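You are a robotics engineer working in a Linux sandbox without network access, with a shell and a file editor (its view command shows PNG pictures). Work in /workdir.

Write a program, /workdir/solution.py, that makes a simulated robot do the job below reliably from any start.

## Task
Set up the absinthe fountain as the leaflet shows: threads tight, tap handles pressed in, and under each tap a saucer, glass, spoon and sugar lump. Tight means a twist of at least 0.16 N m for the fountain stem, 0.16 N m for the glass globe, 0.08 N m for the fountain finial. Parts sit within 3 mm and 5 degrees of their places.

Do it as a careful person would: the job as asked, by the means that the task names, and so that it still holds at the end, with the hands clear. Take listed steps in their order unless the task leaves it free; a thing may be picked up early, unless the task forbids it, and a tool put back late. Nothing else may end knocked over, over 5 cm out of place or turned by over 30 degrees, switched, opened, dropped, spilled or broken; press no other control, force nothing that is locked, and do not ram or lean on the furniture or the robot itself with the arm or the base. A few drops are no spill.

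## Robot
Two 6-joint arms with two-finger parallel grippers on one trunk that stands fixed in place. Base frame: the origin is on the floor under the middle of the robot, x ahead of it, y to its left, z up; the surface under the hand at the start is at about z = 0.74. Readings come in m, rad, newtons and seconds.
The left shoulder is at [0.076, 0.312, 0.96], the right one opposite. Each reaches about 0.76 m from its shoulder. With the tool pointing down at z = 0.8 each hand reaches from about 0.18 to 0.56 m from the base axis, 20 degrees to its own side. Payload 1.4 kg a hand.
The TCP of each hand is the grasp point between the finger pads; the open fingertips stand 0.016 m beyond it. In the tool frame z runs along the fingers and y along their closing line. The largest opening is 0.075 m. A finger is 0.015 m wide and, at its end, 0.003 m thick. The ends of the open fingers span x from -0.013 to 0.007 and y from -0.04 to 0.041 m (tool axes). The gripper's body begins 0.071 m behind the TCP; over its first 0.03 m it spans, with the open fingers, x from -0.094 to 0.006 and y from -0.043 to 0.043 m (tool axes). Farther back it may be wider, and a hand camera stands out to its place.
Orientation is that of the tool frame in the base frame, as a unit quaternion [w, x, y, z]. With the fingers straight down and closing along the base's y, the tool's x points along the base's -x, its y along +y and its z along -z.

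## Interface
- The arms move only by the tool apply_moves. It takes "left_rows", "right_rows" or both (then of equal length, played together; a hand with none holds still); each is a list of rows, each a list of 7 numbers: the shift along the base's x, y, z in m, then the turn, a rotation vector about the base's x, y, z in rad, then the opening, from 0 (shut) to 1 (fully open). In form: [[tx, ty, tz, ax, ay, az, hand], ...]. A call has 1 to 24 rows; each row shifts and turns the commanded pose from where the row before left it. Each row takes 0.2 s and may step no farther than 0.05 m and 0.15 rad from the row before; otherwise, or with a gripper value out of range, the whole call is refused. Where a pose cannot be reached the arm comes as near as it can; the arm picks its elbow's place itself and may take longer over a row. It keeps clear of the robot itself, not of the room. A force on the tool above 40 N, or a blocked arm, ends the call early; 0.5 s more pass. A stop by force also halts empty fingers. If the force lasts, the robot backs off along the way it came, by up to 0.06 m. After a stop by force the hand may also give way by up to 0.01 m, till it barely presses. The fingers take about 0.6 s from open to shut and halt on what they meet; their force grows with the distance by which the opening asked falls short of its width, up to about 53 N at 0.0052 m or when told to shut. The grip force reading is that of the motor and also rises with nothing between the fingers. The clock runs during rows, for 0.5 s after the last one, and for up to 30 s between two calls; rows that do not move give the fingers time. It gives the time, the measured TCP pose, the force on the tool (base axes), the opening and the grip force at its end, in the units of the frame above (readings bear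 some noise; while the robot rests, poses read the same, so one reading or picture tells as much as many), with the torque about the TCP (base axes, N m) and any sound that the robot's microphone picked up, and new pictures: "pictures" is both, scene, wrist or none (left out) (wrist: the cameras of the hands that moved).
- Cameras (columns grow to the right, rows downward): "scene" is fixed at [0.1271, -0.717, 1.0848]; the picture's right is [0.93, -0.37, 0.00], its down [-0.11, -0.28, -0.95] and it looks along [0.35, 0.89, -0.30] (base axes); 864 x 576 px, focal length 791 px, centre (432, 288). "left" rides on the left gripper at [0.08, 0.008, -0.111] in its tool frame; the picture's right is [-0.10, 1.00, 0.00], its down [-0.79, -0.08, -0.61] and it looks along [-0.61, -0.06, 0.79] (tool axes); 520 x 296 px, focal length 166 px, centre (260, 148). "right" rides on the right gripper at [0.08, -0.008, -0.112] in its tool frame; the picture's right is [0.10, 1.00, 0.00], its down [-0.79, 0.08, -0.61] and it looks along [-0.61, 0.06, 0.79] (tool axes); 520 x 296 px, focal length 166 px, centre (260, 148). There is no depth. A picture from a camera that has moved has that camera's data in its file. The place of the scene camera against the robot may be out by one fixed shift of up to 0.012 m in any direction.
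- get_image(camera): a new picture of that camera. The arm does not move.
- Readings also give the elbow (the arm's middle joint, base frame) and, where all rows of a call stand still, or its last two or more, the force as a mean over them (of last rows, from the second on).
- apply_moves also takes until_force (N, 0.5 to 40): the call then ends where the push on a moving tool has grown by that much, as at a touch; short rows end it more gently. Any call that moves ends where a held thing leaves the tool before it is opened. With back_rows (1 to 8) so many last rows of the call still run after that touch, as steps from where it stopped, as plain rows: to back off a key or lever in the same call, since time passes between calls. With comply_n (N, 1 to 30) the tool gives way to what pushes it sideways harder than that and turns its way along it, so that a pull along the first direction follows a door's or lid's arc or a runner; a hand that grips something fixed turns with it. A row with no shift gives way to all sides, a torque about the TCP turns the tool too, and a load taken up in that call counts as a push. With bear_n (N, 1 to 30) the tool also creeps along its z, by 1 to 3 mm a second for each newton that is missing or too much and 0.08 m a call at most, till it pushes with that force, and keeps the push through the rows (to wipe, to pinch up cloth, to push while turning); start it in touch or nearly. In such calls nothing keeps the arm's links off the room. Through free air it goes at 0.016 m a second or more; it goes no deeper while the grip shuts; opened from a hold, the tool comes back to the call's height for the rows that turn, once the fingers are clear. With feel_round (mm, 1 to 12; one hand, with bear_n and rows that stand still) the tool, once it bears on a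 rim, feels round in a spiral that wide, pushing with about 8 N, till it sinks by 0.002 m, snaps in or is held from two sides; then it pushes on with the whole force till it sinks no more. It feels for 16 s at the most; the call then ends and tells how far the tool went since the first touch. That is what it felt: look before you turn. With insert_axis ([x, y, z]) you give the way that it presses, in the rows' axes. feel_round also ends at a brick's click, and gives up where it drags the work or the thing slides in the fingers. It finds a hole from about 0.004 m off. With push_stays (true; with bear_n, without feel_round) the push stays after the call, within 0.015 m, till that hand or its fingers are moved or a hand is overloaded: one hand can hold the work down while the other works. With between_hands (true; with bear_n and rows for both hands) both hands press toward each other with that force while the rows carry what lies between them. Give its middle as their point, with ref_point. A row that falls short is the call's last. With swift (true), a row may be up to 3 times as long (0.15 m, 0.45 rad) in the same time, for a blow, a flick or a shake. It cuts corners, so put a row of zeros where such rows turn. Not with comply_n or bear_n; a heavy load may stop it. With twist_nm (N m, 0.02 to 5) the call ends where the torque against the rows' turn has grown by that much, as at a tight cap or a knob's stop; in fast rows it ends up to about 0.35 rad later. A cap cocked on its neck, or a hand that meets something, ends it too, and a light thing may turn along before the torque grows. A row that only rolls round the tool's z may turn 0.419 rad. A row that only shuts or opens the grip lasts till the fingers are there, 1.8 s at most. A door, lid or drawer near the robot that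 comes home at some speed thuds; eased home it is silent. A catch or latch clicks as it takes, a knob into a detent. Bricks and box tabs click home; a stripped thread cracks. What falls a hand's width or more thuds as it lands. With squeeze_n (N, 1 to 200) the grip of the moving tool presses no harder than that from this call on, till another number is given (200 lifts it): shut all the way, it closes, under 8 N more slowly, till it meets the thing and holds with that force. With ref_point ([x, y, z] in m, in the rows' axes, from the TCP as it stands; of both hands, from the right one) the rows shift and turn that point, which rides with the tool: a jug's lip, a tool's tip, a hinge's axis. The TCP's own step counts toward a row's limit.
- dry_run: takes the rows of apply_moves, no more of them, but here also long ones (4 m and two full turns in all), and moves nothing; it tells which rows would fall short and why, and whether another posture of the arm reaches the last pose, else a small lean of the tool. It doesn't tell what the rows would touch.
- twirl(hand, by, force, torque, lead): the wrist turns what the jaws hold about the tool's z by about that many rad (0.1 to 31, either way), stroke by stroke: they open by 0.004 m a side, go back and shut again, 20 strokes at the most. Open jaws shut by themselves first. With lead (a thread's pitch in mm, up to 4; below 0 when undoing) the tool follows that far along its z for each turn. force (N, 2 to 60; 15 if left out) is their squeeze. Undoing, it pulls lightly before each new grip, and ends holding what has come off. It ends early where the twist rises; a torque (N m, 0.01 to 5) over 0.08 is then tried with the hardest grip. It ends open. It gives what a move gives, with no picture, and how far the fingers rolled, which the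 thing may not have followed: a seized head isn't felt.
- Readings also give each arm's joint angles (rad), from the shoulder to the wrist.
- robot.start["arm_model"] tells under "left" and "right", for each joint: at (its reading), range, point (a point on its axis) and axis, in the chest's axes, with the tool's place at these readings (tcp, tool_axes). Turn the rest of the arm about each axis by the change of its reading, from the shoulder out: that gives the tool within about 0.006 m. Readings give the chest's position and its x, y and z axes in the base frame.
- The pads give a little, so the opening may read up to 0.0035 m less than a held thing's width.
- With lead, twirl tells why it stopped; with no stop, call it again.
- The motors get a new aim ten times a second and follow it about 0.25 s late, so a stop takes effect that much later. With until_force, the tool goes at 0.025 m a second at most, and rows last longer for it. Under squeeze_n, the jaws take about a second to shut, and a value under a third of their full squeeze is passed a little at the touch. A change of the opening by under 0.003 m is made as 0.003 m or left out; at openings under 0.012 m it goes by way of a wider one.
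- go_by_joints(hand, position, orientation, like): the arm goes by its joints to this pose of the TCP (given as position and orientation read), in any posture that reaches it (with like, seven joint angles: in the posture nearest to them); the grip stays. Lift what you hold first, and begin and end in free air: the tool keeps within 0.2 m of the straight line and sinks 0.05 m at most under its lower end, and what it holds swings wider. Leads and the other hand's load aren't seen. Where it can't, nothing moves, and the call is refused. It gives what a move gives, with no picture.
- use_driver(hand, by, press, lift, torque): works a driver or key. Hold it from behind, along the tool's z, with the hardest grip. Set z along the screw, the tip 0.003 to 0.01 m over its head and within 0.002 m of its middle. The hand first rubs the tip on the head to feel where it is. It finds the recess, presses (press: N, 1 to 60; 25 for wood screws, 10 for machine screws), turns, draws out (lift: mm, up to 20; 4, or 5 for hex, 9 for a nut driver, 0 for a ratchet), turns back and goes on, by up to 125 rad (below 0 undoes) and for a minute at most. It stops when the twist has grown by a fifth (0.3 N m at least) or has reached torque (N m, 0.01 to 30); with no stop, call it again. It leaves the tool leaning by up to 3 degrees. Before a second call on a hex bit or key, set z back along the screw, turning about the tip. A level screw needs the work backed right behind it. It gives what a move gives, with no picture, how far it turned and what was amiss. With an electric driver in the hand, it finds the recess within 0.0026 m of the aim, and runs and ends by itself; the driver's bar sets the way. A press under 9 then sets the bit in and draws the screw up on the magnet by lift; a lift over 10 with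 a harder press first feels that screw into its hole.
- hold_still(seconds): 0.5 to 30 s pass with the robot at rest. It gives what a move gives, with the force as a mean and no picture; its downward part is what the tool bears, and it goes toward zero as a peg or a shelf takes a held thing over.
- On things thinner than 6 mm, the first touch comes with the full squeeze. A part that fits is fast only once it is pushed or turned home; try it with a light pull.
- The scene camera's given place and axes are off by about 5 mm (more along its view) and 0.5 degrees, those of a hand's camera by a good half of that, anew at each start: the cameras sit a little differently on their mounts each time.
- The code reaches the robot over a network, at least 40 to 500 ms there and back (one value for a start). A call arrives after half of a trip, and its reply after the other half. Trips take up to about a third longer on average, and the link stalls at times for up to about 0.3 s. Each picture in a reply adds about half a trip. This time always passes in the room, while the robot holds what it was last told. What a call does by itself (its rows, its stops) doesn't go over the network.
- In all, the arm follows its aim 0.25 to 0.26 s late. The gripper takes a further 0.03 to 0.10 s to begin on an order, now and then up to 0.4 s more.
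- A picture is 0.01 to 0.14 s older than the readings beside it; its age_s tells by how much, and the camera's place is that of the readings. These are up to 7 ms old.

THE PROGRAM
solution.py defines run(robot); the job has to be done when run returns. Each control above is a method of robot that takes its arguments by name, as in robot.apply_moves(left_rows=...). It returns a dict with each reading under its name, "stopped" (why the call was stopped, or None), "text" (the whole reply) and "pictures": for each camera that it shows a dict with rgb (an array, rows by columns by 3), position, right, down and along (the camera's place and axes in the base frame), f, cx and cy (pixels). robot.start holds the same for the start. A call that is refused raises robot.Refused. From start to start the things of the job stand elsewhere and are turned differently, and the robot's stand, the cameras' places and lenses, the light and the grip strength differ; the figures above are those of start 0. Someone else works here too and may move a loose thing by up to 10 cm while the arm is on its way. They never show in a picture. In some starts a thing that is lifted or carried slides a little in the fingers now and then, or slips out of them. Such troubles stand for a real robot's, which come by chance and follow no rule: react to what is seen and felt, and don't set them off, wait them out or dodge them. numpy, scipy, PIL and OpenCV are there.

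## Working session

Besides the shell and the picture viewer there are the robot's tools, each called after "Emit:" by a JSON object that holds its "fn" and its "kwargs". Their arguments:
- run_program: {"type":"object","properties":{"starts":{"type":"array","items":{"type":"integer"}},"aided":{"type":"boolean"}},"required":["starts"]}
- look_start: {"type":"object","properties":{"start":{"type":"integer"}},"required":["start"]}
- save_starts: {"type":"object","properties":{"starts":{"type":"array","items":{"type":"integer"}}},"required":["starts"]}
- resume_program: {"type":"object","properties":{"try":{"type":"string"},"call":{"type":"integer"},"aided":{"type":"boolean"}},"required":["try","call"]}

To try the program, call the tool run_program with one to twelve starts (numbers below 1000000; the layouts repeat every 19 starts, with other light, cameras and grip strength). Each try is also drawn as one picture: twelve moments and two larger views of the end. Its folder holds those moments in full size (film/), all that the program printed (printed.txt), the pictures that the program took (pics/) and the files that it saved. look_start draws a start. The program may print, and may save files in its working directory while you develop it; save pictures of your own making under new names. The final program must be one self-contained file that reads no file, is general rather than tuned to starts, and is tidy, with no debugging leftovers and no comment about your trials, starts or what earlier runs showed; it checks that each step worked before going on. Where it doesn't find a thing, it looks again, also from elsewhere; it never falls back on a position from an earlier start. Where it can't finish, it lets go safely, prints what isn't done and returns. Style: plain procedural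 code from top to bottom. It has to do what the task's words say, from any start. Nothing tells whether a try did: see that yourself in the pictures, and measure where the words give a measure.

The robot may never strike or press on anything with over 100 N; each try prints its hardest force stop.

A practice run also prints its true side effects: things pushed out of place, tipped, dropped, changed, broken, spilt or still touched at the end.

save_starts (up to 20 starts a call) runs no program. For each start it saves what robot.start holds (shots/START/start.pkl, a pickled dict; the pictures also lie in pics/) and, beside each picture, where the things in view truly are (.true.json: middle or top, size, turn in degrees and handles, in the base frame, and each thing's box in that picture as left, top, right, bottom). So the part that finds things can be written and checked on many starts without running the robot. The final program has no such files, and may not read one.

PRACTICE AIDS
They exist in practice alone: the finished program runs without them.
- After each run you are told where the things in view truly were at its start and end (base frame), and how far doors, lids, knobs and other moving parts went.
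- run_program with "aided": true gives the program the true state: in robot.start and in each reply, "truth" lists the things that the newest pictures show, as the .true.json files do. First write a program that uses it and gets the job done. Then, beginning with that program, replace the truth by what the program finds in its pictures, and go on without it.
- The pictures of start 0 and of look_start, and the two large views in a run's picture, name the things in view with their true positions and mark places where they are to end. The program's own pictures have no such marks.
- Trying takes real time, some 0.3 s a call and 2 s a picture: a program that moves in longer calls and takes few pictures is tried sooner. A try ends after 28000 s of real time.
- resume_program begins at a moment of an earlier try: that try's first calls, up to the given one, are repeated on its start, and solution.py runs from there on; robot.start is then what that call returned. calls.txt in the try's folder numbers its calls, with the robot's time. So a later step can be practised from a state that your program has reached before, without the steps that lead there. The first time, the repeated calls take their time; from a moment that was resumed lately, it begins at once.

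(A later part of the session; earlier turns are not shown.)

```bash
cd /workdir; wc -l src/*.py t/*.py; cat src/head.py src/kin.py src/solid.py
```

```text
   134 src/arm.py
   121 src/calib.py
   251 src/find.py
   194 src/grip.py
    14 src/head.py
   102 src/kin.py
    87 src/parts.py
   203 src/plan.py
   179 src/sight.py
   162 src/solid.py
    44 src/survey.py
    13 t/an1.py
    39 t/an2.py
    15 t/an3.py
     7 t/an4.py
    13 t/an5.py
    12 t/an6.py
    20 t/an7.py
    16 t/c1.py
    71 t/c2.py
    58 t/design.py
    86 t/dev.py
    73 t/e10.py
    43 t/ex1.py
    44 t/ex2.py
    52 t/ex3.py
     6 t/ex4.py
    51 t/ex5.py
     9 t/f0.py
     8 t/f1.py
    30 t/f2.py
     9 t/f3.py
    27 t/g1.py
    16 t/g2.py
    49 t/h.py
     9 t/h1.py
    12 t/h2.py
    17 t/k0.py
    23 t/k1.py
    30 t/m1.py
    14 t/m2.py
    57 t/m3.py
    23 t/m4.py
     7 t/m5.py
    11 t/m6.py
     4 t/mk.py
    10 t/mont.py
     5 t/ov.py
     9 t/q1.py
    11 t/q2.py
    13 t/q3.py
    11 t/q4.py
    83 t/sfm.py
    15 t/tr.py
    12 t/v1.py
     5 t/v10.py
    10 t/v11.py
     6 t/v12.py
    16 t/v2.py
    17 t/v3.py
    21 t/v4.py
     6 t/v5.py
     7 t/v6.py
    14 t/v7.py
     8 t/v8.py
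    23 t/v9.py
    29 t/x10.py
    35 t/x11.py
    12 t/x12.py
    14 t/x13.py
    11 t/x14.py
  2868 total
"""Sets up the absinthe fountain with two arms, guided by the hand cameras."""
from itertools import product
from types import SimpleNamespace as Bag

import cv2
import numpy as np
from scipy import ndimage, sparse
from scipy.spatial import ConvexHull
from scipy.spatial.transform import Rotation

cv2.setNumThreads(1)
rad = np.radians
norm = np.linalg.norm
rng = np.random.default_rng(0)
HANDS = ("left", "right")
SIDE = {"left": 1.0, "right": -1.0}
JOINTS = [0, 1, 3, 4, 5, 6]
Q_LOW = np.array([-2.583, -1.535, 0.035, -1.535, 0.035, -2.059])
Q_HIGH = np.array([3.019, 2.059, 3.054, 1.535, 3.106, 2.059])
SHOULDER_Z = 0.96
UPPER, FORE_X, FORE_Z, WRIST, PALM, CRANK = 0.264, 0.245, 0.06, 0.074, 0.1663, 0.044
EX, EY, EZ = np.eye(3)


def unit(v):
    v = np.asarray(v, float)
    return v / np.maximum(np.linalg.norm(v, axis=-1, keepdims=True), 1e-12)


def rot(v):
    return Rotation.from_rotvec(v).as_matrix()


def rotvec(R):
    return Rotation.from_matrix(R).as_rotvec()


def pose(R=np.eye(3), p=(0, 0, 0)):
    R, p = np.asarray(R, float), np.asarray(p, float)
    T = np.zeros(np.broadcast_shapes(R.shape[:-2], p.shape[:-1]) + (4, 4))
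    T[..., :3, :3], T[..., :3, 3], T[..., 3, 3] = R, p, 1
    return T


def inv(T):
    Rt = np.swapaxes(T[..., :3, :3], -1, -2)
    return pose(Rt, -(Rt @ T[..., :3, 3:])[..., 0])


def carry(T, pts):
    return np.asarray(pts) @ np.swapaxes(T[..., :3, :3], -1, -2) + T[..., None, :3, 3] if np.ndim(pts) > 1 else (T[..., :3, :3] @ pts) + T[..., :3, 3]


def turn_about(point, turn):
    R = rot(turn)
    return pose(R, point - R @ point)


def axis_turn(k, a):
    c, s = np.cos(a), np.sin(a)
    R = np.zeros(np.shape(a) + (3, 3))
    i, j = (k + 1) % 3, (k + 2) % 3
    R[..., k, k], R[..., i, i], R[..., j, j], R[..., i, j], R[..., j, i] = 1, c, c, -s, s
    return R


def links(hand, q):
    """Frames of the turret, upper arm, forearm, wrist, wrist yaw and tool for joint angles q."""
    q, s = np.asarray(q, float), SIDE[hand]
    A = pose(axis_turn(2, -s * q[..., 0]), (0.06, 0.3 * s, SHOULDER_Z))
    B = A @ pose(axis_turn(1, q[..., 1]), (0.02, 0, 0))
    C = B @ pose(axis_turn(1, q[..., 2] - np.pi / 2), (0, 0, UPPER))
    D = C @ pose(axis_turn(1, q[..., 3]), (FORE_X, 0, FORE_Z))
    E = D @ pose(axis_turn(2, s * (q[..., 4] - np.pi / 2)), (WRIST, 0, 0))
    F = E @ pose(axis_turn(0, -s * q[..., 5])) @ pose([[0, 0, 1], [0, 1, 0], [-1, 0, 0]], (PALM, 0, -CRANK))
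    return A, B, C, D, E, F


def fk(hand, q):
    return links(hand, q)[5]


def ik(hand, T):
    """Joint angles for tool poses, and by how much (rad) they stay inside the limits."""
    s = SIDE[hand]
    x, z = T[..., :3, 0], T[..., :3, 2]
    w = T[..., :3, 3] - PALM * z - CRANK * x - (0.06, 0.3 * s, SHOULDER_Z)
    yaw = np.arctan2(w[..., 1], w[..., 0])
    c, n = np.cos(yaw), np.sin(yaw)
    zr, zl = c * z[..., 0] + n * z[..., 1], c * z[..., 1] - n * z[..., 0]
    swing, pitch = np.arcsin(np.clip(zl, -1, 1)), np.arctan2(-z[..., 2], zr)
    pitch = np.where(pitch < -2.0, pitch + 2 * np.pi, pitch)
    r = np.hypot(w[..., 0], w[..., 1]) - 0.02 - WRIST * np.cos(pitch)
    h = w[..., 2] + WRIST * np.sin(pitch)
    fore = np.hypot(FORE_X, FORE_Z)
    bend = (r * r + h * h - UPPER ** 2 - fore ** 2) / (2 * UPPER * fore)
    elbow = np.arccos(np.clip(bend, -1, 1))
    q2 = np.arctan2(r, h) - np.arctan2(fore * np.sin(elbow), UPPER + fore * np.cos(elbow))
    q3 = elbow + np.arctan2(FORE_Z, FORE_X)
    E = axis_turn(2, yaw) @ axis_turn(1, pitch) @ axis_turn(2, swing)
    local = (np.swapaxes(E, -1, -2) @ x[..., None])[..., 0]
    roll = np.arctan2(local[..., 1], -local[..., 2])
    q = np.stack([-s * yaw, q2, q3, pitch - q2 - q3 + np.pi / 2, np.pi / 2 + s * swing, -s * roll], -1)
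    room = np.minimum(q - Q_LOW, Q_HIGH - q).min(-1)
    return q, np.minimum(room, np.where(bend < 1, elbow, (1 - bend) * 10))


def tool_frame(z, y):
    z = unit(z)
    x = unit(np.cross(y, z))
    return np.stack([x, np.cross(z, x), np.broadcast_to(z, x.shape)], -1)


def aim(azimuth, pitch, roll=0.0):
    """Tool orientation pointing along an azimuth, pitched below the level; roll 0 has the camera underneath."""
    return axis_turn(2, azimuth) @ axis_turn(1, np.asarray(pitch) + np.pi / 2) @ axis_turn(2, roll)
STRIDES = np.linspace(0, 1, 20)[1:] ** 1.5


def at(x=0, y=0, z=0, turn=(0, 0, 0)):
    """A pose from mm and a rotation vector in degrees."""
    return pose(rot(rad(turn)), np.array([x, y, z]) / 1000)


def lathe(profile, material, place=np.eye(4), solid=True, inside_from=99):
    """A solid of revolution from its outline, given as (radius, height) in mm, counterclockwise.

    Its links are pairs of surface points with their normals; a contour crosses those that turn away from the eye.
    The stretches of the outline from inside_from on show no contour.
    """
    outline = np.array(profile, float) / 1000
    ends = np.roll(outline, -1, 0)
    low, top, cell = np.array([0, outline[:, 1].min() - 0.006]), outline.max(0), 0.0004
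    grid = np.stack(np.meshgrid(*[np.arange(a, b + 0.006, cell) for a, b in zip(low, top)], indexing="ij"), -1)
    distance, inside = np.full(grid.shape[:2], np.inf), np.zeros(grid.shape[:2], bool)
    spacing = np.clip(top[0] / 9, 0.0012, 0.0035)
    normals = unit(ends - outline)[:, ::-1] * (1, -1)
    rings = []
    for k, (a, b) in enumerate(zip(outline, ends)):
        if a[1] != b[1]:
            inside ^= ((a[1] > grid[..., 1]) != (b[1] > grid[..., 1])) & (
                grid[..., 0] < a[0] + (grid[..., 1] - a[1]) * (b[0] - a[0]) / (b[1] - a[1]))
        if a[0] + b[0] > 0:
            along = np.clip((grid - a) @ (b - a) / ((b - a) @ (b - a)), 0, 1)
            distance = np.minimum(distance, norm(grid - a - along[..., None] * (b - a), axis=-1))
            first, last = [unit(normals[k] + n * (n @ normals[k] > 0.8)) for n in (normals[k - 1], normals[(k + 1) % len(normals)])]
            if k < inside_from:
                rings.append(np.linspace(np.r_[a, first], np.r_[b, last], int(norm(b - a) / spacing) + 2))
    rings = np.concatenate(rings + [rings[0][:1]] * int(outline[:, 0].min() > 0 and inside_from > len(outline)))
    turn = np.linspace(0, 2 * np.pi, int(2 * np.pi * top[0] / spacing) + 7)
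    c, s = np.cos(turn)[:, None], np.sin(turn)[:, None]
    r, z, nr, nz = rings.T
    mesh = np.stack([r * c, r * s, z + 0 * c, nr * c, nr * s, nz + 0 * c], -1)
    links = np.concatenate([np.concatenate([mesh[1:, :-1], mesh[1:, 1:]], -1).reshape(-1, 12),
                            np.concatenate([mesh[:-1], mesh[1:]], -1).reshape(-1, 12)])
    links = links[(norm(links[:, :6] - links[:, 6:], axis=1) > 1e-6) & (norm(links[:, :2], axis=1) > 1e-4)]
    return Bag(planes=None, place=place, material=material, solid=solid, links=links, skin=mesh[1:].reshape(-1, 6),
               table=np.float32(np.where(inside, -distance, distance)), low=low, cell=cell,
               box=np.array([[-top[0], -top[0], outline[:, 1].min()], [top[0], top[0], top[1]]]))


def hull(corners, material, place=np.eye(4), solid=True):
    """A convex solid from its corners in mm."""
    corners = np.array(corners, float) / 1000
    body = ConvexHull(corners)
    spacing = np.clip(np.ptp(corners, axis=0).max() / 60, 0.0015, 0.02)
    links, skin = [], []
    for k, (face, neighbours) in enumerate(zip(body.simplices, body.neighbors)):
        normal = body.equations[k, :3]
        for corner, neighbour in enumerate(neighbours):
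            a, b = corners[np.delete(face, corner)]
            if neighbour > k and normal @ body.equations[neighbour, :3] < 0.9999:
                count = int(norm(b - a) / spacing) + 1
                links += [np.r_[p, normal, p, body.equations[neighbour, :3]] for p in a + np.outer(np.arange(count) + 0.5, b - a) / count]
        count = int(norm(np.cross(*(corners[face[1:]] - corners[face[0]]))) / (3 * spacing) ** 2) + 1
        skin.append(np.c_[rng.dirichlet(np.ones(3), count) @ corners[face], np.tile(normal, (count, 1))])
    links = np.array(links)
    return Bag(planes=np.unique(body.equations.round(6), axis=0), place=place, material=material, solid=solid, links=links,
               skin=np.concatenate(skin + [np.c_[links[:, :3], unit(links[:, 3:6] + links[:, 9:])]]),
               box=np.array([corners.min(0), corners.max(0)]))


def slab(outline, bottom, top, material, place=np.eye(4)):
    return hull([(x, y, z) for x, y in outline for z in (bottom, top)], material, place)


def block(low, high, material, place=np.eye(4)):
    return slab([(x, y) for x in (low[0], high[0]) for y in (low[1], high[1])], low[2], high[2], material, place)


def rod(radius, bottom, top, material, place=np.eye(4), solid=True):
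    return lathe([(0, bottom), (radius, bottom), (radius, top), (0, top)], material, place, solid)


def piece_distance(piece, p):
    if piece.planes is not None:
        outside = np.sqrt(np.maximum(np.maximum(piece.box[0] - p, p - piece.box[1]), 0) ** 2 @ np.ones(3))
        inside = (piece.planes[:, :3] @ p.T + piece.planes[:, 3:]).max(0)
        return np.where(outside > 0, np.maximum(outside, inside), inside)
    r, z = np.sqrt(p[:, 0] ** 2 + p[:, 1] ** 2) / piece.cell, (p[:, 2] - piece.low[1]) / piece.cell
    i, j = np.minimum(r, len(piece.table) - 1), np.clip(z, 0, piece.table.shape[1] - 1)
    near, beyond = piece.table[(i + 0.5).astype(int), (j + 0.5).astype(int)], np.sqrt((r - i) ** 2 + (z - j) ** 2) * piece.cell
    return np.where(beyond > 0, np.sqrt(beyond * (beyond + 0.012) + near ** 2), near)


def pieces_distance(pieces, points):
    return np.min([piece_distance(p, (points - p.place[:3, 3]) @ p.place[:3, :3]) for p in pieces if p.solid] + [np.ones(len(points))], 0)


def thinned(points, spacing):
    """Indices that keep one of the points in each cell of a grid."""
    cells = np.floor(points / spacing).astype(np.int64)
    return np.unique(cells @ 10007 ** np.arange(points.shape[1]), return_index=True)[1]


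def shape(*pieces, **traits):
    """Joins pieces; what lies buried in another piece is left out of the links and the skin."""
    links, skins, materials, paints = [], [], [], []
    for piece in pieces:
        R, rest = piece.place[:3, :3], [p for p in pieces if p is not piece]
        alike = [p for p in rest if p.material == piece.material]
        own = (piece.links.reshape(-1, 3) @ R.T).reshape(-1, 4, 3) + np.outer((1, 0, 1, 0), piece.place[:3, 3])
        lean = 0.0005 * (own[:, 1] - own[:, 3])
        kept = (pieces_distance(rest, own[:, 0]) > -0.0004) & (
            np.minimum(pieces_distance(alike, own[:, 0] + lean), pieces_distance(alike, own[:, 0] - lean)) > -0.0002)
        links.append(own[kept])
        materials += [piece.material] * kept.sum()
        skin = np.c_[carry(piece.place, piece.skin[:, :3]), piece.skin[:, 3:] @ R.T]
        skins.append(skin[(pieces_distance(rest, skin[:, :3] + 0.001 * skin[:, 3:]) > 0) & piece.solid])
        paints += [piece.material] * len(skins[-1])
    links, skin = np.concatenate(links), np.concatenate(skins)
    box = np.array([f(np.r_[links[:, 0], skin[:, :3]], 0) for f in (np.min, np.max)])
    size = norm(box[1] - box[0]) / 2
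    few = thinned(skin[:, :3], np.clip(size / 9, 0.003, 0.008))
    crease = (norm(links[:, 0] - links[:, 2], axis=1) < 1e-6) & ((links[:, 1] * links[:, 3]).sum(1) < 0.85)
    tangents = np.concatenate([links[:, 1::2], -(links[:, ::2] * links[:, 1::2]).sum(2, keepdims=True)], 2)
    return Bag(pieces=pieces, links=np.float32(links), tangents=np.float32(tangents.transpose(1, 2, 0)).copy(), crease=crease, materials=np.array(materials), skin=skin[few, :3],
               normals=skin[few, 3:], paints=np.array(paints)[few], centre=box.mean(0), size=size,
               corners=np.stack(np.meshgrid(*box.T), -1).reshape(-1, 3), **traits)


def opaque(form, place, slack=0.0004):
    """The pieces of a shape that can hide something, each with its place and by how much it counts as thinner."""
    return [(piece, place @ piece.place, slack) for piece in form.pieces if piece.solid and piece.material != GLASS]


def blocked(screens, points, eye):
    """Which of the points some opaque pieces hide from the eye."""
    result = np.zeros(len(points), bool)
    for piece, frame, slack in screens:
        p, way = ((points - frame[:3, 3]) @ frame[:3, :3]).T, ((eye - points) @ frame[:3, :3]).T + 1e-12
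        if piece.planes is None:
            a, b = (piece.box[0, :, None] + slack - p) / way, (piece.box[1, :, None] - slack - p) / way
            enter, leave = np.minimum(a, b).max(0, initial=0), np.maximum(a, b).min(0, initial=1)
        else:
            slope = piece.planes[:, :3] @ way
            cuts = -(piece.planes[:, :3] @ p + piece.planes[:, 3:] + slack) / slope
            enter, leave = np.where(slope < 0, cuts, 0).max(0, initial=0), np.where(slope >= 0, cuts, 1).min(0, initial=1)
        hit = np.nonzero((enter < leave) & ~result)[0]
        if piece.planes is None and len(hit):
            steps = enter[hit, None] + (leave - enter)[hit, None] * STRIDES
            inner = piece_distance(piece, (p[:, hit, None] + steps * way[:, hit, None]).reshape(3, -1).T)
            hit = hit[inner.reshape(steps.shape).min(1) < -slack]
        result[hit] = True
    return result


def contour(form, place, eye):
    """Points on the edges that an eye sees of a shape: their outward normals, materials, and which are on an outline."""
    local = (eye - place[:3, 3]) @ place[:3, :3]
    a, b = np.float32([*local, 1]) @ form.tangents
    outline = (a > 0) != (b > 0)
    found = np.nonzero(outline | form.crease & ((a > 0) | (form.materials == GLASS)))[0]
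    (p, n, q, m), a, b, outline = form.links[found].transpose(1, 0, 2), a[found], b[found], outline[found]
    share = np.where(outline, a / np.where(outline, a - b, 1), 0)[:, None]
    points = p + share * (q - p)
    normals = np.where(outline[:, None], n + share * (m - n), np.cross(np.cross(n, m), local - points))
    return carry(place, points), unit(normals) @ place[:3, :3].T, form.materials[found], outline
```

```bash
cd /workdir; cat src/parts.py src/arm.py
```

```text
GOLD, STEEL, GLASS, WHITE, WOOD, RED, BLUE, BLACK, GREY = range(9)
ALONG_X = (0, 90, 0)
FINGER_CORNERS = [(x, y, z) for z, back, thick in ((16, -9, 3), (-40, -60, 19), (-52, -94, 24), (-68, -94, 24))
                  for x in (6, back) for y in (0, thick)]
FINGERS = {side: shape(hull(np.multiply(FINGER_CORNERS, (1, side, 1)), GREY)) for side in (1, -1)}
HAND_BODY = shape(block((-94, -45, -100), (4, 45, -66), GREY), rod(32, -170, -100, GREY, at(-44)))


def hand_parts(opening):
    return [(form, at(y=500 * side * opening)) for side, form in FINGERS.items()] + [(HAND_BODY, np.eye(4))]


def tap(side):
    turn = at(turn=(0, 0, 90 - 90 * side))
    return [rod(4.9, 15, 79, GOLD, turn @ at(z=9.2, turn=ALONG_X)),
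            lathe([(0, 0), (7.4, 0), (9.3, 3), (9.3, 22.4), (5.8, 22.4), (4.8, 21.4), (4.8, 8), (0, 8)], GOLD, turn @ at(86)),
            rod(3, 93, 111, GOLD, turn @ at(z=9.5, turn=ALONG_X)),
            rod(3, -1, 11, GOLD, turn @ at(111, 0, 9.2, (0, 135, 0))),
            rod(3, -11.8, 3, GOLD, turn @ at(118))]


def edgeless(piece):
    piece.links = piece.links[:0]
    return piece


def part(*pieces, folds=0, mass=0.0, balance=None, rests=((0, 0, 0),)):
    """A kind of thing, upright as it is assembled.

    Folds counts its like turns about the upright (0: round), and balance is the height of its centre of weight in mm.
    Rests are the ways it lies on the table, each a tilt and a spin in degrees and the height of its support in mm.
    """
    form = shape(*pieces, folds=folds, mass=mass, rests=[])
    form.weight_at = form.skin.mean(0) if balance is None else balance / 1000 * EZ
    for tilt, spin, height in rests:
        turned = at(turn=(0, tilt, 0)) @ at(turn=(0, 0, spin))
        low = carry(turned, form.links[:, 0])[:, 2].min()
        form.rests.append(pose(p=np.r_[-carry(turned, form.centre)[:2], height / 1000 - low]) @ turned)
    return form


SHAPES = {
    "leaflet": part(block((0, -210, 0), (2, 210, 304), WHITE, at(z=1, turn=(0, 30, 0))),
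                    edgeless(block((2, -210, 0), (192, 210, 1), GREY)),
                    edgeless(hull([(x, y, z) for x, z in ((4, 0), (124, 208), (192, 0)) for y in (-126, 126)], GREY)), folds=1),
    "plinth": part(block((-175, -62.5, 0), (175, 62.5, 20), WHITE),
                   lathe([(0, 20), (3.7, 20), (3.7, 30.5), (2.9, 31.5), (2.9, 33), (0, 33)], GOLD),
                   *[lathe([(36.2, 17), (37.2, 17), (37.2, 20), (36.2, 20)], STEEL, at(x), solid=False) for x in (-117.5, 117.5)],
                   folds=2),
    "stem": part(lathe([(4.4, 0), (22.9, 0), (22.9, 5), (15.7, 10), (10.9, 18), (8.9, 30), (9.2, 50), (13.4, 70), (15.5, 90),
                        (13.3, 110), (9.9, 135), (8.5, 160), (8.3, 190), (14.4, 200), (14.4, 210), (4.2, 210), (4.2, 237), (3, 240),
                        (0, 240), (0, 14), (4.4, 14)], GOLD), mass=0.46, balance=96, rests=((0, 0, 0), (92.4, 0, 0))),
    "bar": part(lathe([(5.2, 0), (15.5, 0), (17.8, 3.5), (17.8, 15), (16.3, 18.4), (5.2, 18.4)], GOLD), *tap(1), *tap(-1),
                folds=2, mass=0.19, rests=((0, 0, 19.7),)),
    "bar stand": part(block((-60, -23.5, 0), (60, 23.5, 15.3), WOOD), rod(15.8, 15.3, 31.5, WOOD), folds=2),
    "washer": part(lathe([(5.4, 0), (15.9, 0), (15.9, 3), (5.4, 3)], RED), mass=0.003, rests=((0, 0, 16), (0, 0, 0))),
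    "washer stand": part(lathe([(0, 0), (21.8, 0), (21.8, 6), (8.7, 6), (8.7, 16), (4, 16), (4, 23), (0, 23)], WOOD)),
    "globe": part(lathe([(5, 0), (25, 0), (25, 4), (21, 7), (29, 16), (0, 16), (0, 12), (5, 12)], GOLD),
                  lathe([(29, 16), (42, 30), (52.5, 52), (55, 72), (50.5, 98), (40.5, 116), (31, 129), (33, 140), (30, 140),
                         (28, 128), (47, 98), (52, 70), (39, 31), (28, 20)], GLASS, inside_from=8),
                  mass=0.43, balance=52, rests=((0, 0, 0), (66, 0, 0))),
    "handle": part(lathe([(0, 0), (3.7, 0), (4.5, 1), (4.5, 13.7), (7.9, 13.7), (7.9, 17), (0, 17)], GOLD),
                   block((-10.8, -2.7, 17), (10.8, 2.7, 35), BLACK), folds=2, mass=0.015, rests=((105, 90, 0), (0, 0, 4.3))),
    "holder": part(block((-51.5, -20, 0), (51.5, 20, 18), WOOD), folds=2),
    "guard": part(lathe([(0, 0), (25, 0), (25, 3), (2.9, 4.5), (2.9, 101), (6.7, 101), (6.7, 112.6), (0, 112.6)], STEEL), mass=0.06),
    "lid": part(lathe([(0, 0), (27.8, 0), (27.8, 7.6), (36.2, 7.6), (36.2, 15.6), (28, 21.5), (14, 26.6), (2.2, 28), (2.2, 36.6),
                       (0, 36.6)], GOLD), mass=0.14),
    "finial": part(lathe([(2.4, 0), (9.1, 0), (9.1, 3.2), (6.6, 7), (10.8, 12.2), (10.8, 22.5), (4.7, 30), (0, 33), (0, 10),
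                          (2.4, 10)], GOLD), mass=0.04, rests=((90, 0, 0), (0, 0, 0))),
    "saucer": part(lathe([(0, 0), (34.5, 0), (35.5, 5), (50, 15.6), (48.6, 17.8), (33.5, 7.5), (32.5, 4.3), (0, 4.3)], WHITE),
                   lathe([(50, 15.6), (52.3, 15.6), (52.3, 18.2), (48.6, 18.2)], BLUE), mass=0.12),
    "glass": part(lathe([(0, 0), (30.5, 0), (30.5, 2), (6.5, 7), (5.8, 25), (14.5, 36), (20.6, 50), (18.8, 61), (26, 78),
                         (30.5, 100), (34, 124.5), (32, 124.5), (24, 78), (17, 50), (0, 38)], GLASS, inside_from=11), mass=0.21),
    "spoon": part(slab([(47.5, 0), (19.7, 21), (-27.4, 21), (-42.7, 4.6), (-42.7, -4.6), (-27.4, -21), (19.7, -21)], 0, 2, STEEL),
                  slab([(-40, 4.6), (-108, 6.6), (-111.3, 3), (-111.3, -3), (-108, -6.6), (-40, -4.6)], 0, 2, STEEL),
                  folds=1, mass=0.025, rests=((0, 0, 12), (0, 0, 0))),
    "rack": part(block((40, -75, 0), (50, 75, 12), WOOD), block((-50, -75, 0), (-40, 75, 12), WOOD),
                 block((-42, -8, 0), (42, 8, 4), WOOD), folds=2),
    "sugar": part(block((-7.8, -7.8, 0), (7.8, 7.8, 16), WHITE), folds=4, mass=0.004, rests=((0, 0, 4), (0, 0, 0))),
    "dish": part(lathe([(0, 0), (34.4, 0), (39, 7.5), (37, 8.2), (32.6, 4), (0, 4)], STEEL)),
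}
SHAPES["crowned lid"] = part(*SHAPES["lid"].pieces, Bag(**{**vars(SHAPES["finial"].pieces[0]), "place": at(z=28)}), mass=0.18)
BALL = part(lathe([(56 * np.sin(a), 56 - 56 * np.cos(a)) for a in np.linspace(0, np.pi, 13)], GLASS), rests=((0, 0, 0), (0, 0, 13)))
TABLE_HALF = np.array([0.25, 0.6])
TABLE = shape(block((-250, -600, -30), (250, 600, 0), GREY))
SURROUNDINGS = shape(block((-250, -1300, -300), (250, 600, 0), GREY), block((252, -1500, -300), (600, 1500, 900), GREY),
                     block((218, -1500, 70), (260, 1500, 115), GREY), block((-250, -1300, 0), (250, -680, 200), GREY))
STIFFNESS = np.array([80.0, 80.0, 80.0, 10.0, 10.0, 10.0])
STICTION = np.array([2.5, 3.5, 3.5, 3.5, 3.0, 2.5]) * 1e-3
LINK_MASSES = [(1, 1.47, (0, 0, 0.132)), (2, 0.98, (0.12, 0, 0.054)), (3, 0.47, (0.06, 0, 0)),
               (4, 0.4, (0, 0, 0)), (5, 0.7, (-0.035, 0, -0.09))]
MAX_GAP = 0.075
MAX_LAG = 0.075

S = Bag(robot=None, now=None, aim={}, gap={}, sag={}, held={}, offset={}, flex={}, mount={}, things={}, views=[], fields={}, grips={})


class Trouble(Exception):
    """A step did not go as planned and has to be tried again."""


def jacobian(hand, q, point=None):
    """Turn (first three rows) and shift of a point riding on the tool, for each joint."""
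    frames, s = links(hand, q), SIDE[hand]
    point = frames[5][..., :3, 3] if point is None else point
    axes = np.stack([k * f[..., :3, i] for f, i, k in zip(frames, (2, 1, 1, 1, 2, 2), (-s, 1, 1, 1, s, -s))], -2)
    origins = np.stack([frames[k][..., :3, 3] for k in (0, 1, 2, 3, 4, 4)], -2)
    return np.swapaxes(np.concatenate([axes, np.cross(axes, point[..., None, :] - origins)], -1), -1, -2)


def own_torque(hand, q):
    frames, torque = links(hand, q), np.zeros(np.shape(q))
    for k, mass, centre in LINK_MASSES:
        torque[..., :k + 1] -= 9.81 * mass * jacobian(hand, q, carry(frames[k], np.array(centre, float)))[..., 5, :k + 1]
    return torque


def weight_torque(hand, q, form, places):
    return -9.81 * form.mass * jacobian(hand, q, carry(places, form.weight_at))[..., 5, :]


def load_torque(hand, q):
    held = S.held[hand]
    return weight_torque(hand, q, held.shape, fk(hand, q) @ held.in_hand) if held else np.zeros(np.shape(q))


def told_joints(hand, q, torque):
    """The joint command at which the true angles are q, under outside torques."""
    return q - S.offset[hand] - S.flex[hand] * (own_torque(hand, q - S.offset[hand]) + torque) - torque / STIFFNESS


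def read_joints(hand):
    q = np.array(S.now[hand + "_joint angles"])[JOINTS]
    J = jacobian(hand, q)[3:]
    return q + J.T @ np.linalg.solve(J @ J.T + 0.05 * np.eye(3), S.now[hand + "_position"] - fk(hand, q)[:3, 3])


def borne_torque(hand):
    """The torques that bend an arm now: its own weight, and what holds the joints off their command."""
    q = read_joints(hand)
    return own_torque(hand, q) + STIFFNESS * (q - aimed(hand))


def joints(hand):
    return read_joints(hand) + S.offset[hand] + S.flex[hand] * borne_torque(hand)


def tool(hand):
    return fk(hand, joints(hand))


def gap(hand):
    return S.now[hand + "_finger_gap"]


def call(name, **arguments):
    S.now = getattr(S.robot, name)(**arguments)
    return S.now


def motor_aim(hand, q, wrench=np.zeros(6)):
    """The joint command that holds the true joint angles q against the load, and exerts a twist and a push."""
    return told_joints(hand, q, load_torque(hand, q) - wrench @ jacobian(hand, q)) + S.sag[hand]


def rows_to(hand, aims, gaps):
    T = np.concatenate([S.aim[hand][None], fk(hand, np.clip(aims, Q_LOW + 0.02, Q_HIGH - 0.02))])
    turns = rotvec(T[1:, :3, :3] @ np.swapaxes(T[:-1, :3, :3], 1, 2))
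    return np.c_[np.diff(T[:, :3, 3], axis=0), turns, np.clip(np.broadcast_to(gaps, len(turns)) / MAX_GAP, 0, 1)], T[1:]


def send(hand, aims, gaps=None, **options):
    """Plays a list of joint commands, one for each row; tells why it stopped early, if it did."""
    gaps = S.gap[hand] if gaps is None else np.asarray(gaps, float)
    rows, poses = rows_to(hand, np.atleast_2d(aims), gaps)
    call("apply_moves", **{hand + "_rows": rows.tolist()}, pictures="none", **options)
    S.aim[hand], S.gap[hand] = poses[-1], float(np.ravel(gaps)[-1])
    if S.now["stopped"] or "short" in S.now["text"]:
        q = read_joints(hand)
        S.aim[hand], S.sag[hand] = fk(hand, q - load_torque(hand, q) / STIFFNESS), np.zeros(6)
        return S.now["stopped"] or "fell short"
    return None


def aimed(hand):
    return ik(hand, S.aim[hand])[0]


def follow(hand, path, speed=1.0, wrench=np.zeros(6), **options):
    """Moves through true joint angles, easing in and out; speed 1 is about 0.17 m a second."""
    path = np.concatenate([aimed(hand)[None], motor_aim(hand, np.atleast_2d(path), wrench)])
    fine = np.concatenate([np.linspace(a, b, 12, endpoint=False) for a, b in zip(path, path[1:])] + [path[-1:]])
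    T = fk(hand, fine)
    turn = np.linalg.norm(rotvec(T[1:, :3, :3] @ np.swapaxes(T[:-1, :3, :3], 1, 2)), axis=1)
    cost = np.maximum(np.linalg.norm(np.diff(T[:, :3, 3], axis=0), axis=1) / 0.034, turn / 0.135)
    far = np.r_[0, np.cumsum(np.maximum(cost, np.abs(np.diff(fine, axis=0)).max(1) / 0.16) + 1e-9)] / speed
    legs = int(np.ceil(far[-1] / 21))
    for leg in range(legs):
        count = int(np.ceil(far[-1] / legs)) + 2
        pace = np.minimum(1, np.minimum(np.arange(1, count + 1), np.arange(count, 0, -1)) / 2.5)
        at = (leg + np.cumsum(pace) / pace.sum()) * far[-1] / legs
        aims = np.stack([np.interp(at, far, fine[:, j]) for j in range(6)], 1)
        step = np.diff(np.r_[aimed(hand)[None], aims], axis=0)
        stopped = send(hand, aims + STICTION * np.tanh(np.cumsum(step[::-1], 0)[::-1] / 0.004) * (speed < 0.6), **options)
        if stopped:
            return stopped
    return None


def settle(hand, goal, point=np.zeros(3), tolerance=0.0008, tries=7):
    """Brings a point that rides on the tool precisely to where it is at the goal's true joint angles."""
    for turn in range(tries):
        q = joints(hand)
        here = carry(fk(hand, q), point)
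        miss, step = carry(fk(hand, goal), point) - here, (goal - q) * (np.abs(goal - q) > 0.012)
        if norm(miss) < tolerance * (1 + turn / 10) and np.abs(step).max() < 0.025:
            break
        J = jacobian(hand, q, here)[3:]
        step[:3] += np.linalg.solve(J[:, :3].T @ J[:, :3] + 0.002 * np.eye(3), J[:, :3].T @ (miss - J @ step))
        send(hand, [aimed(hand) + np.clip(step, -0.04, 0.04)] * 2)
    S.sag[hand] = S.sag[hand] + aimed(hand) - motor_aim(hand, goal)
```

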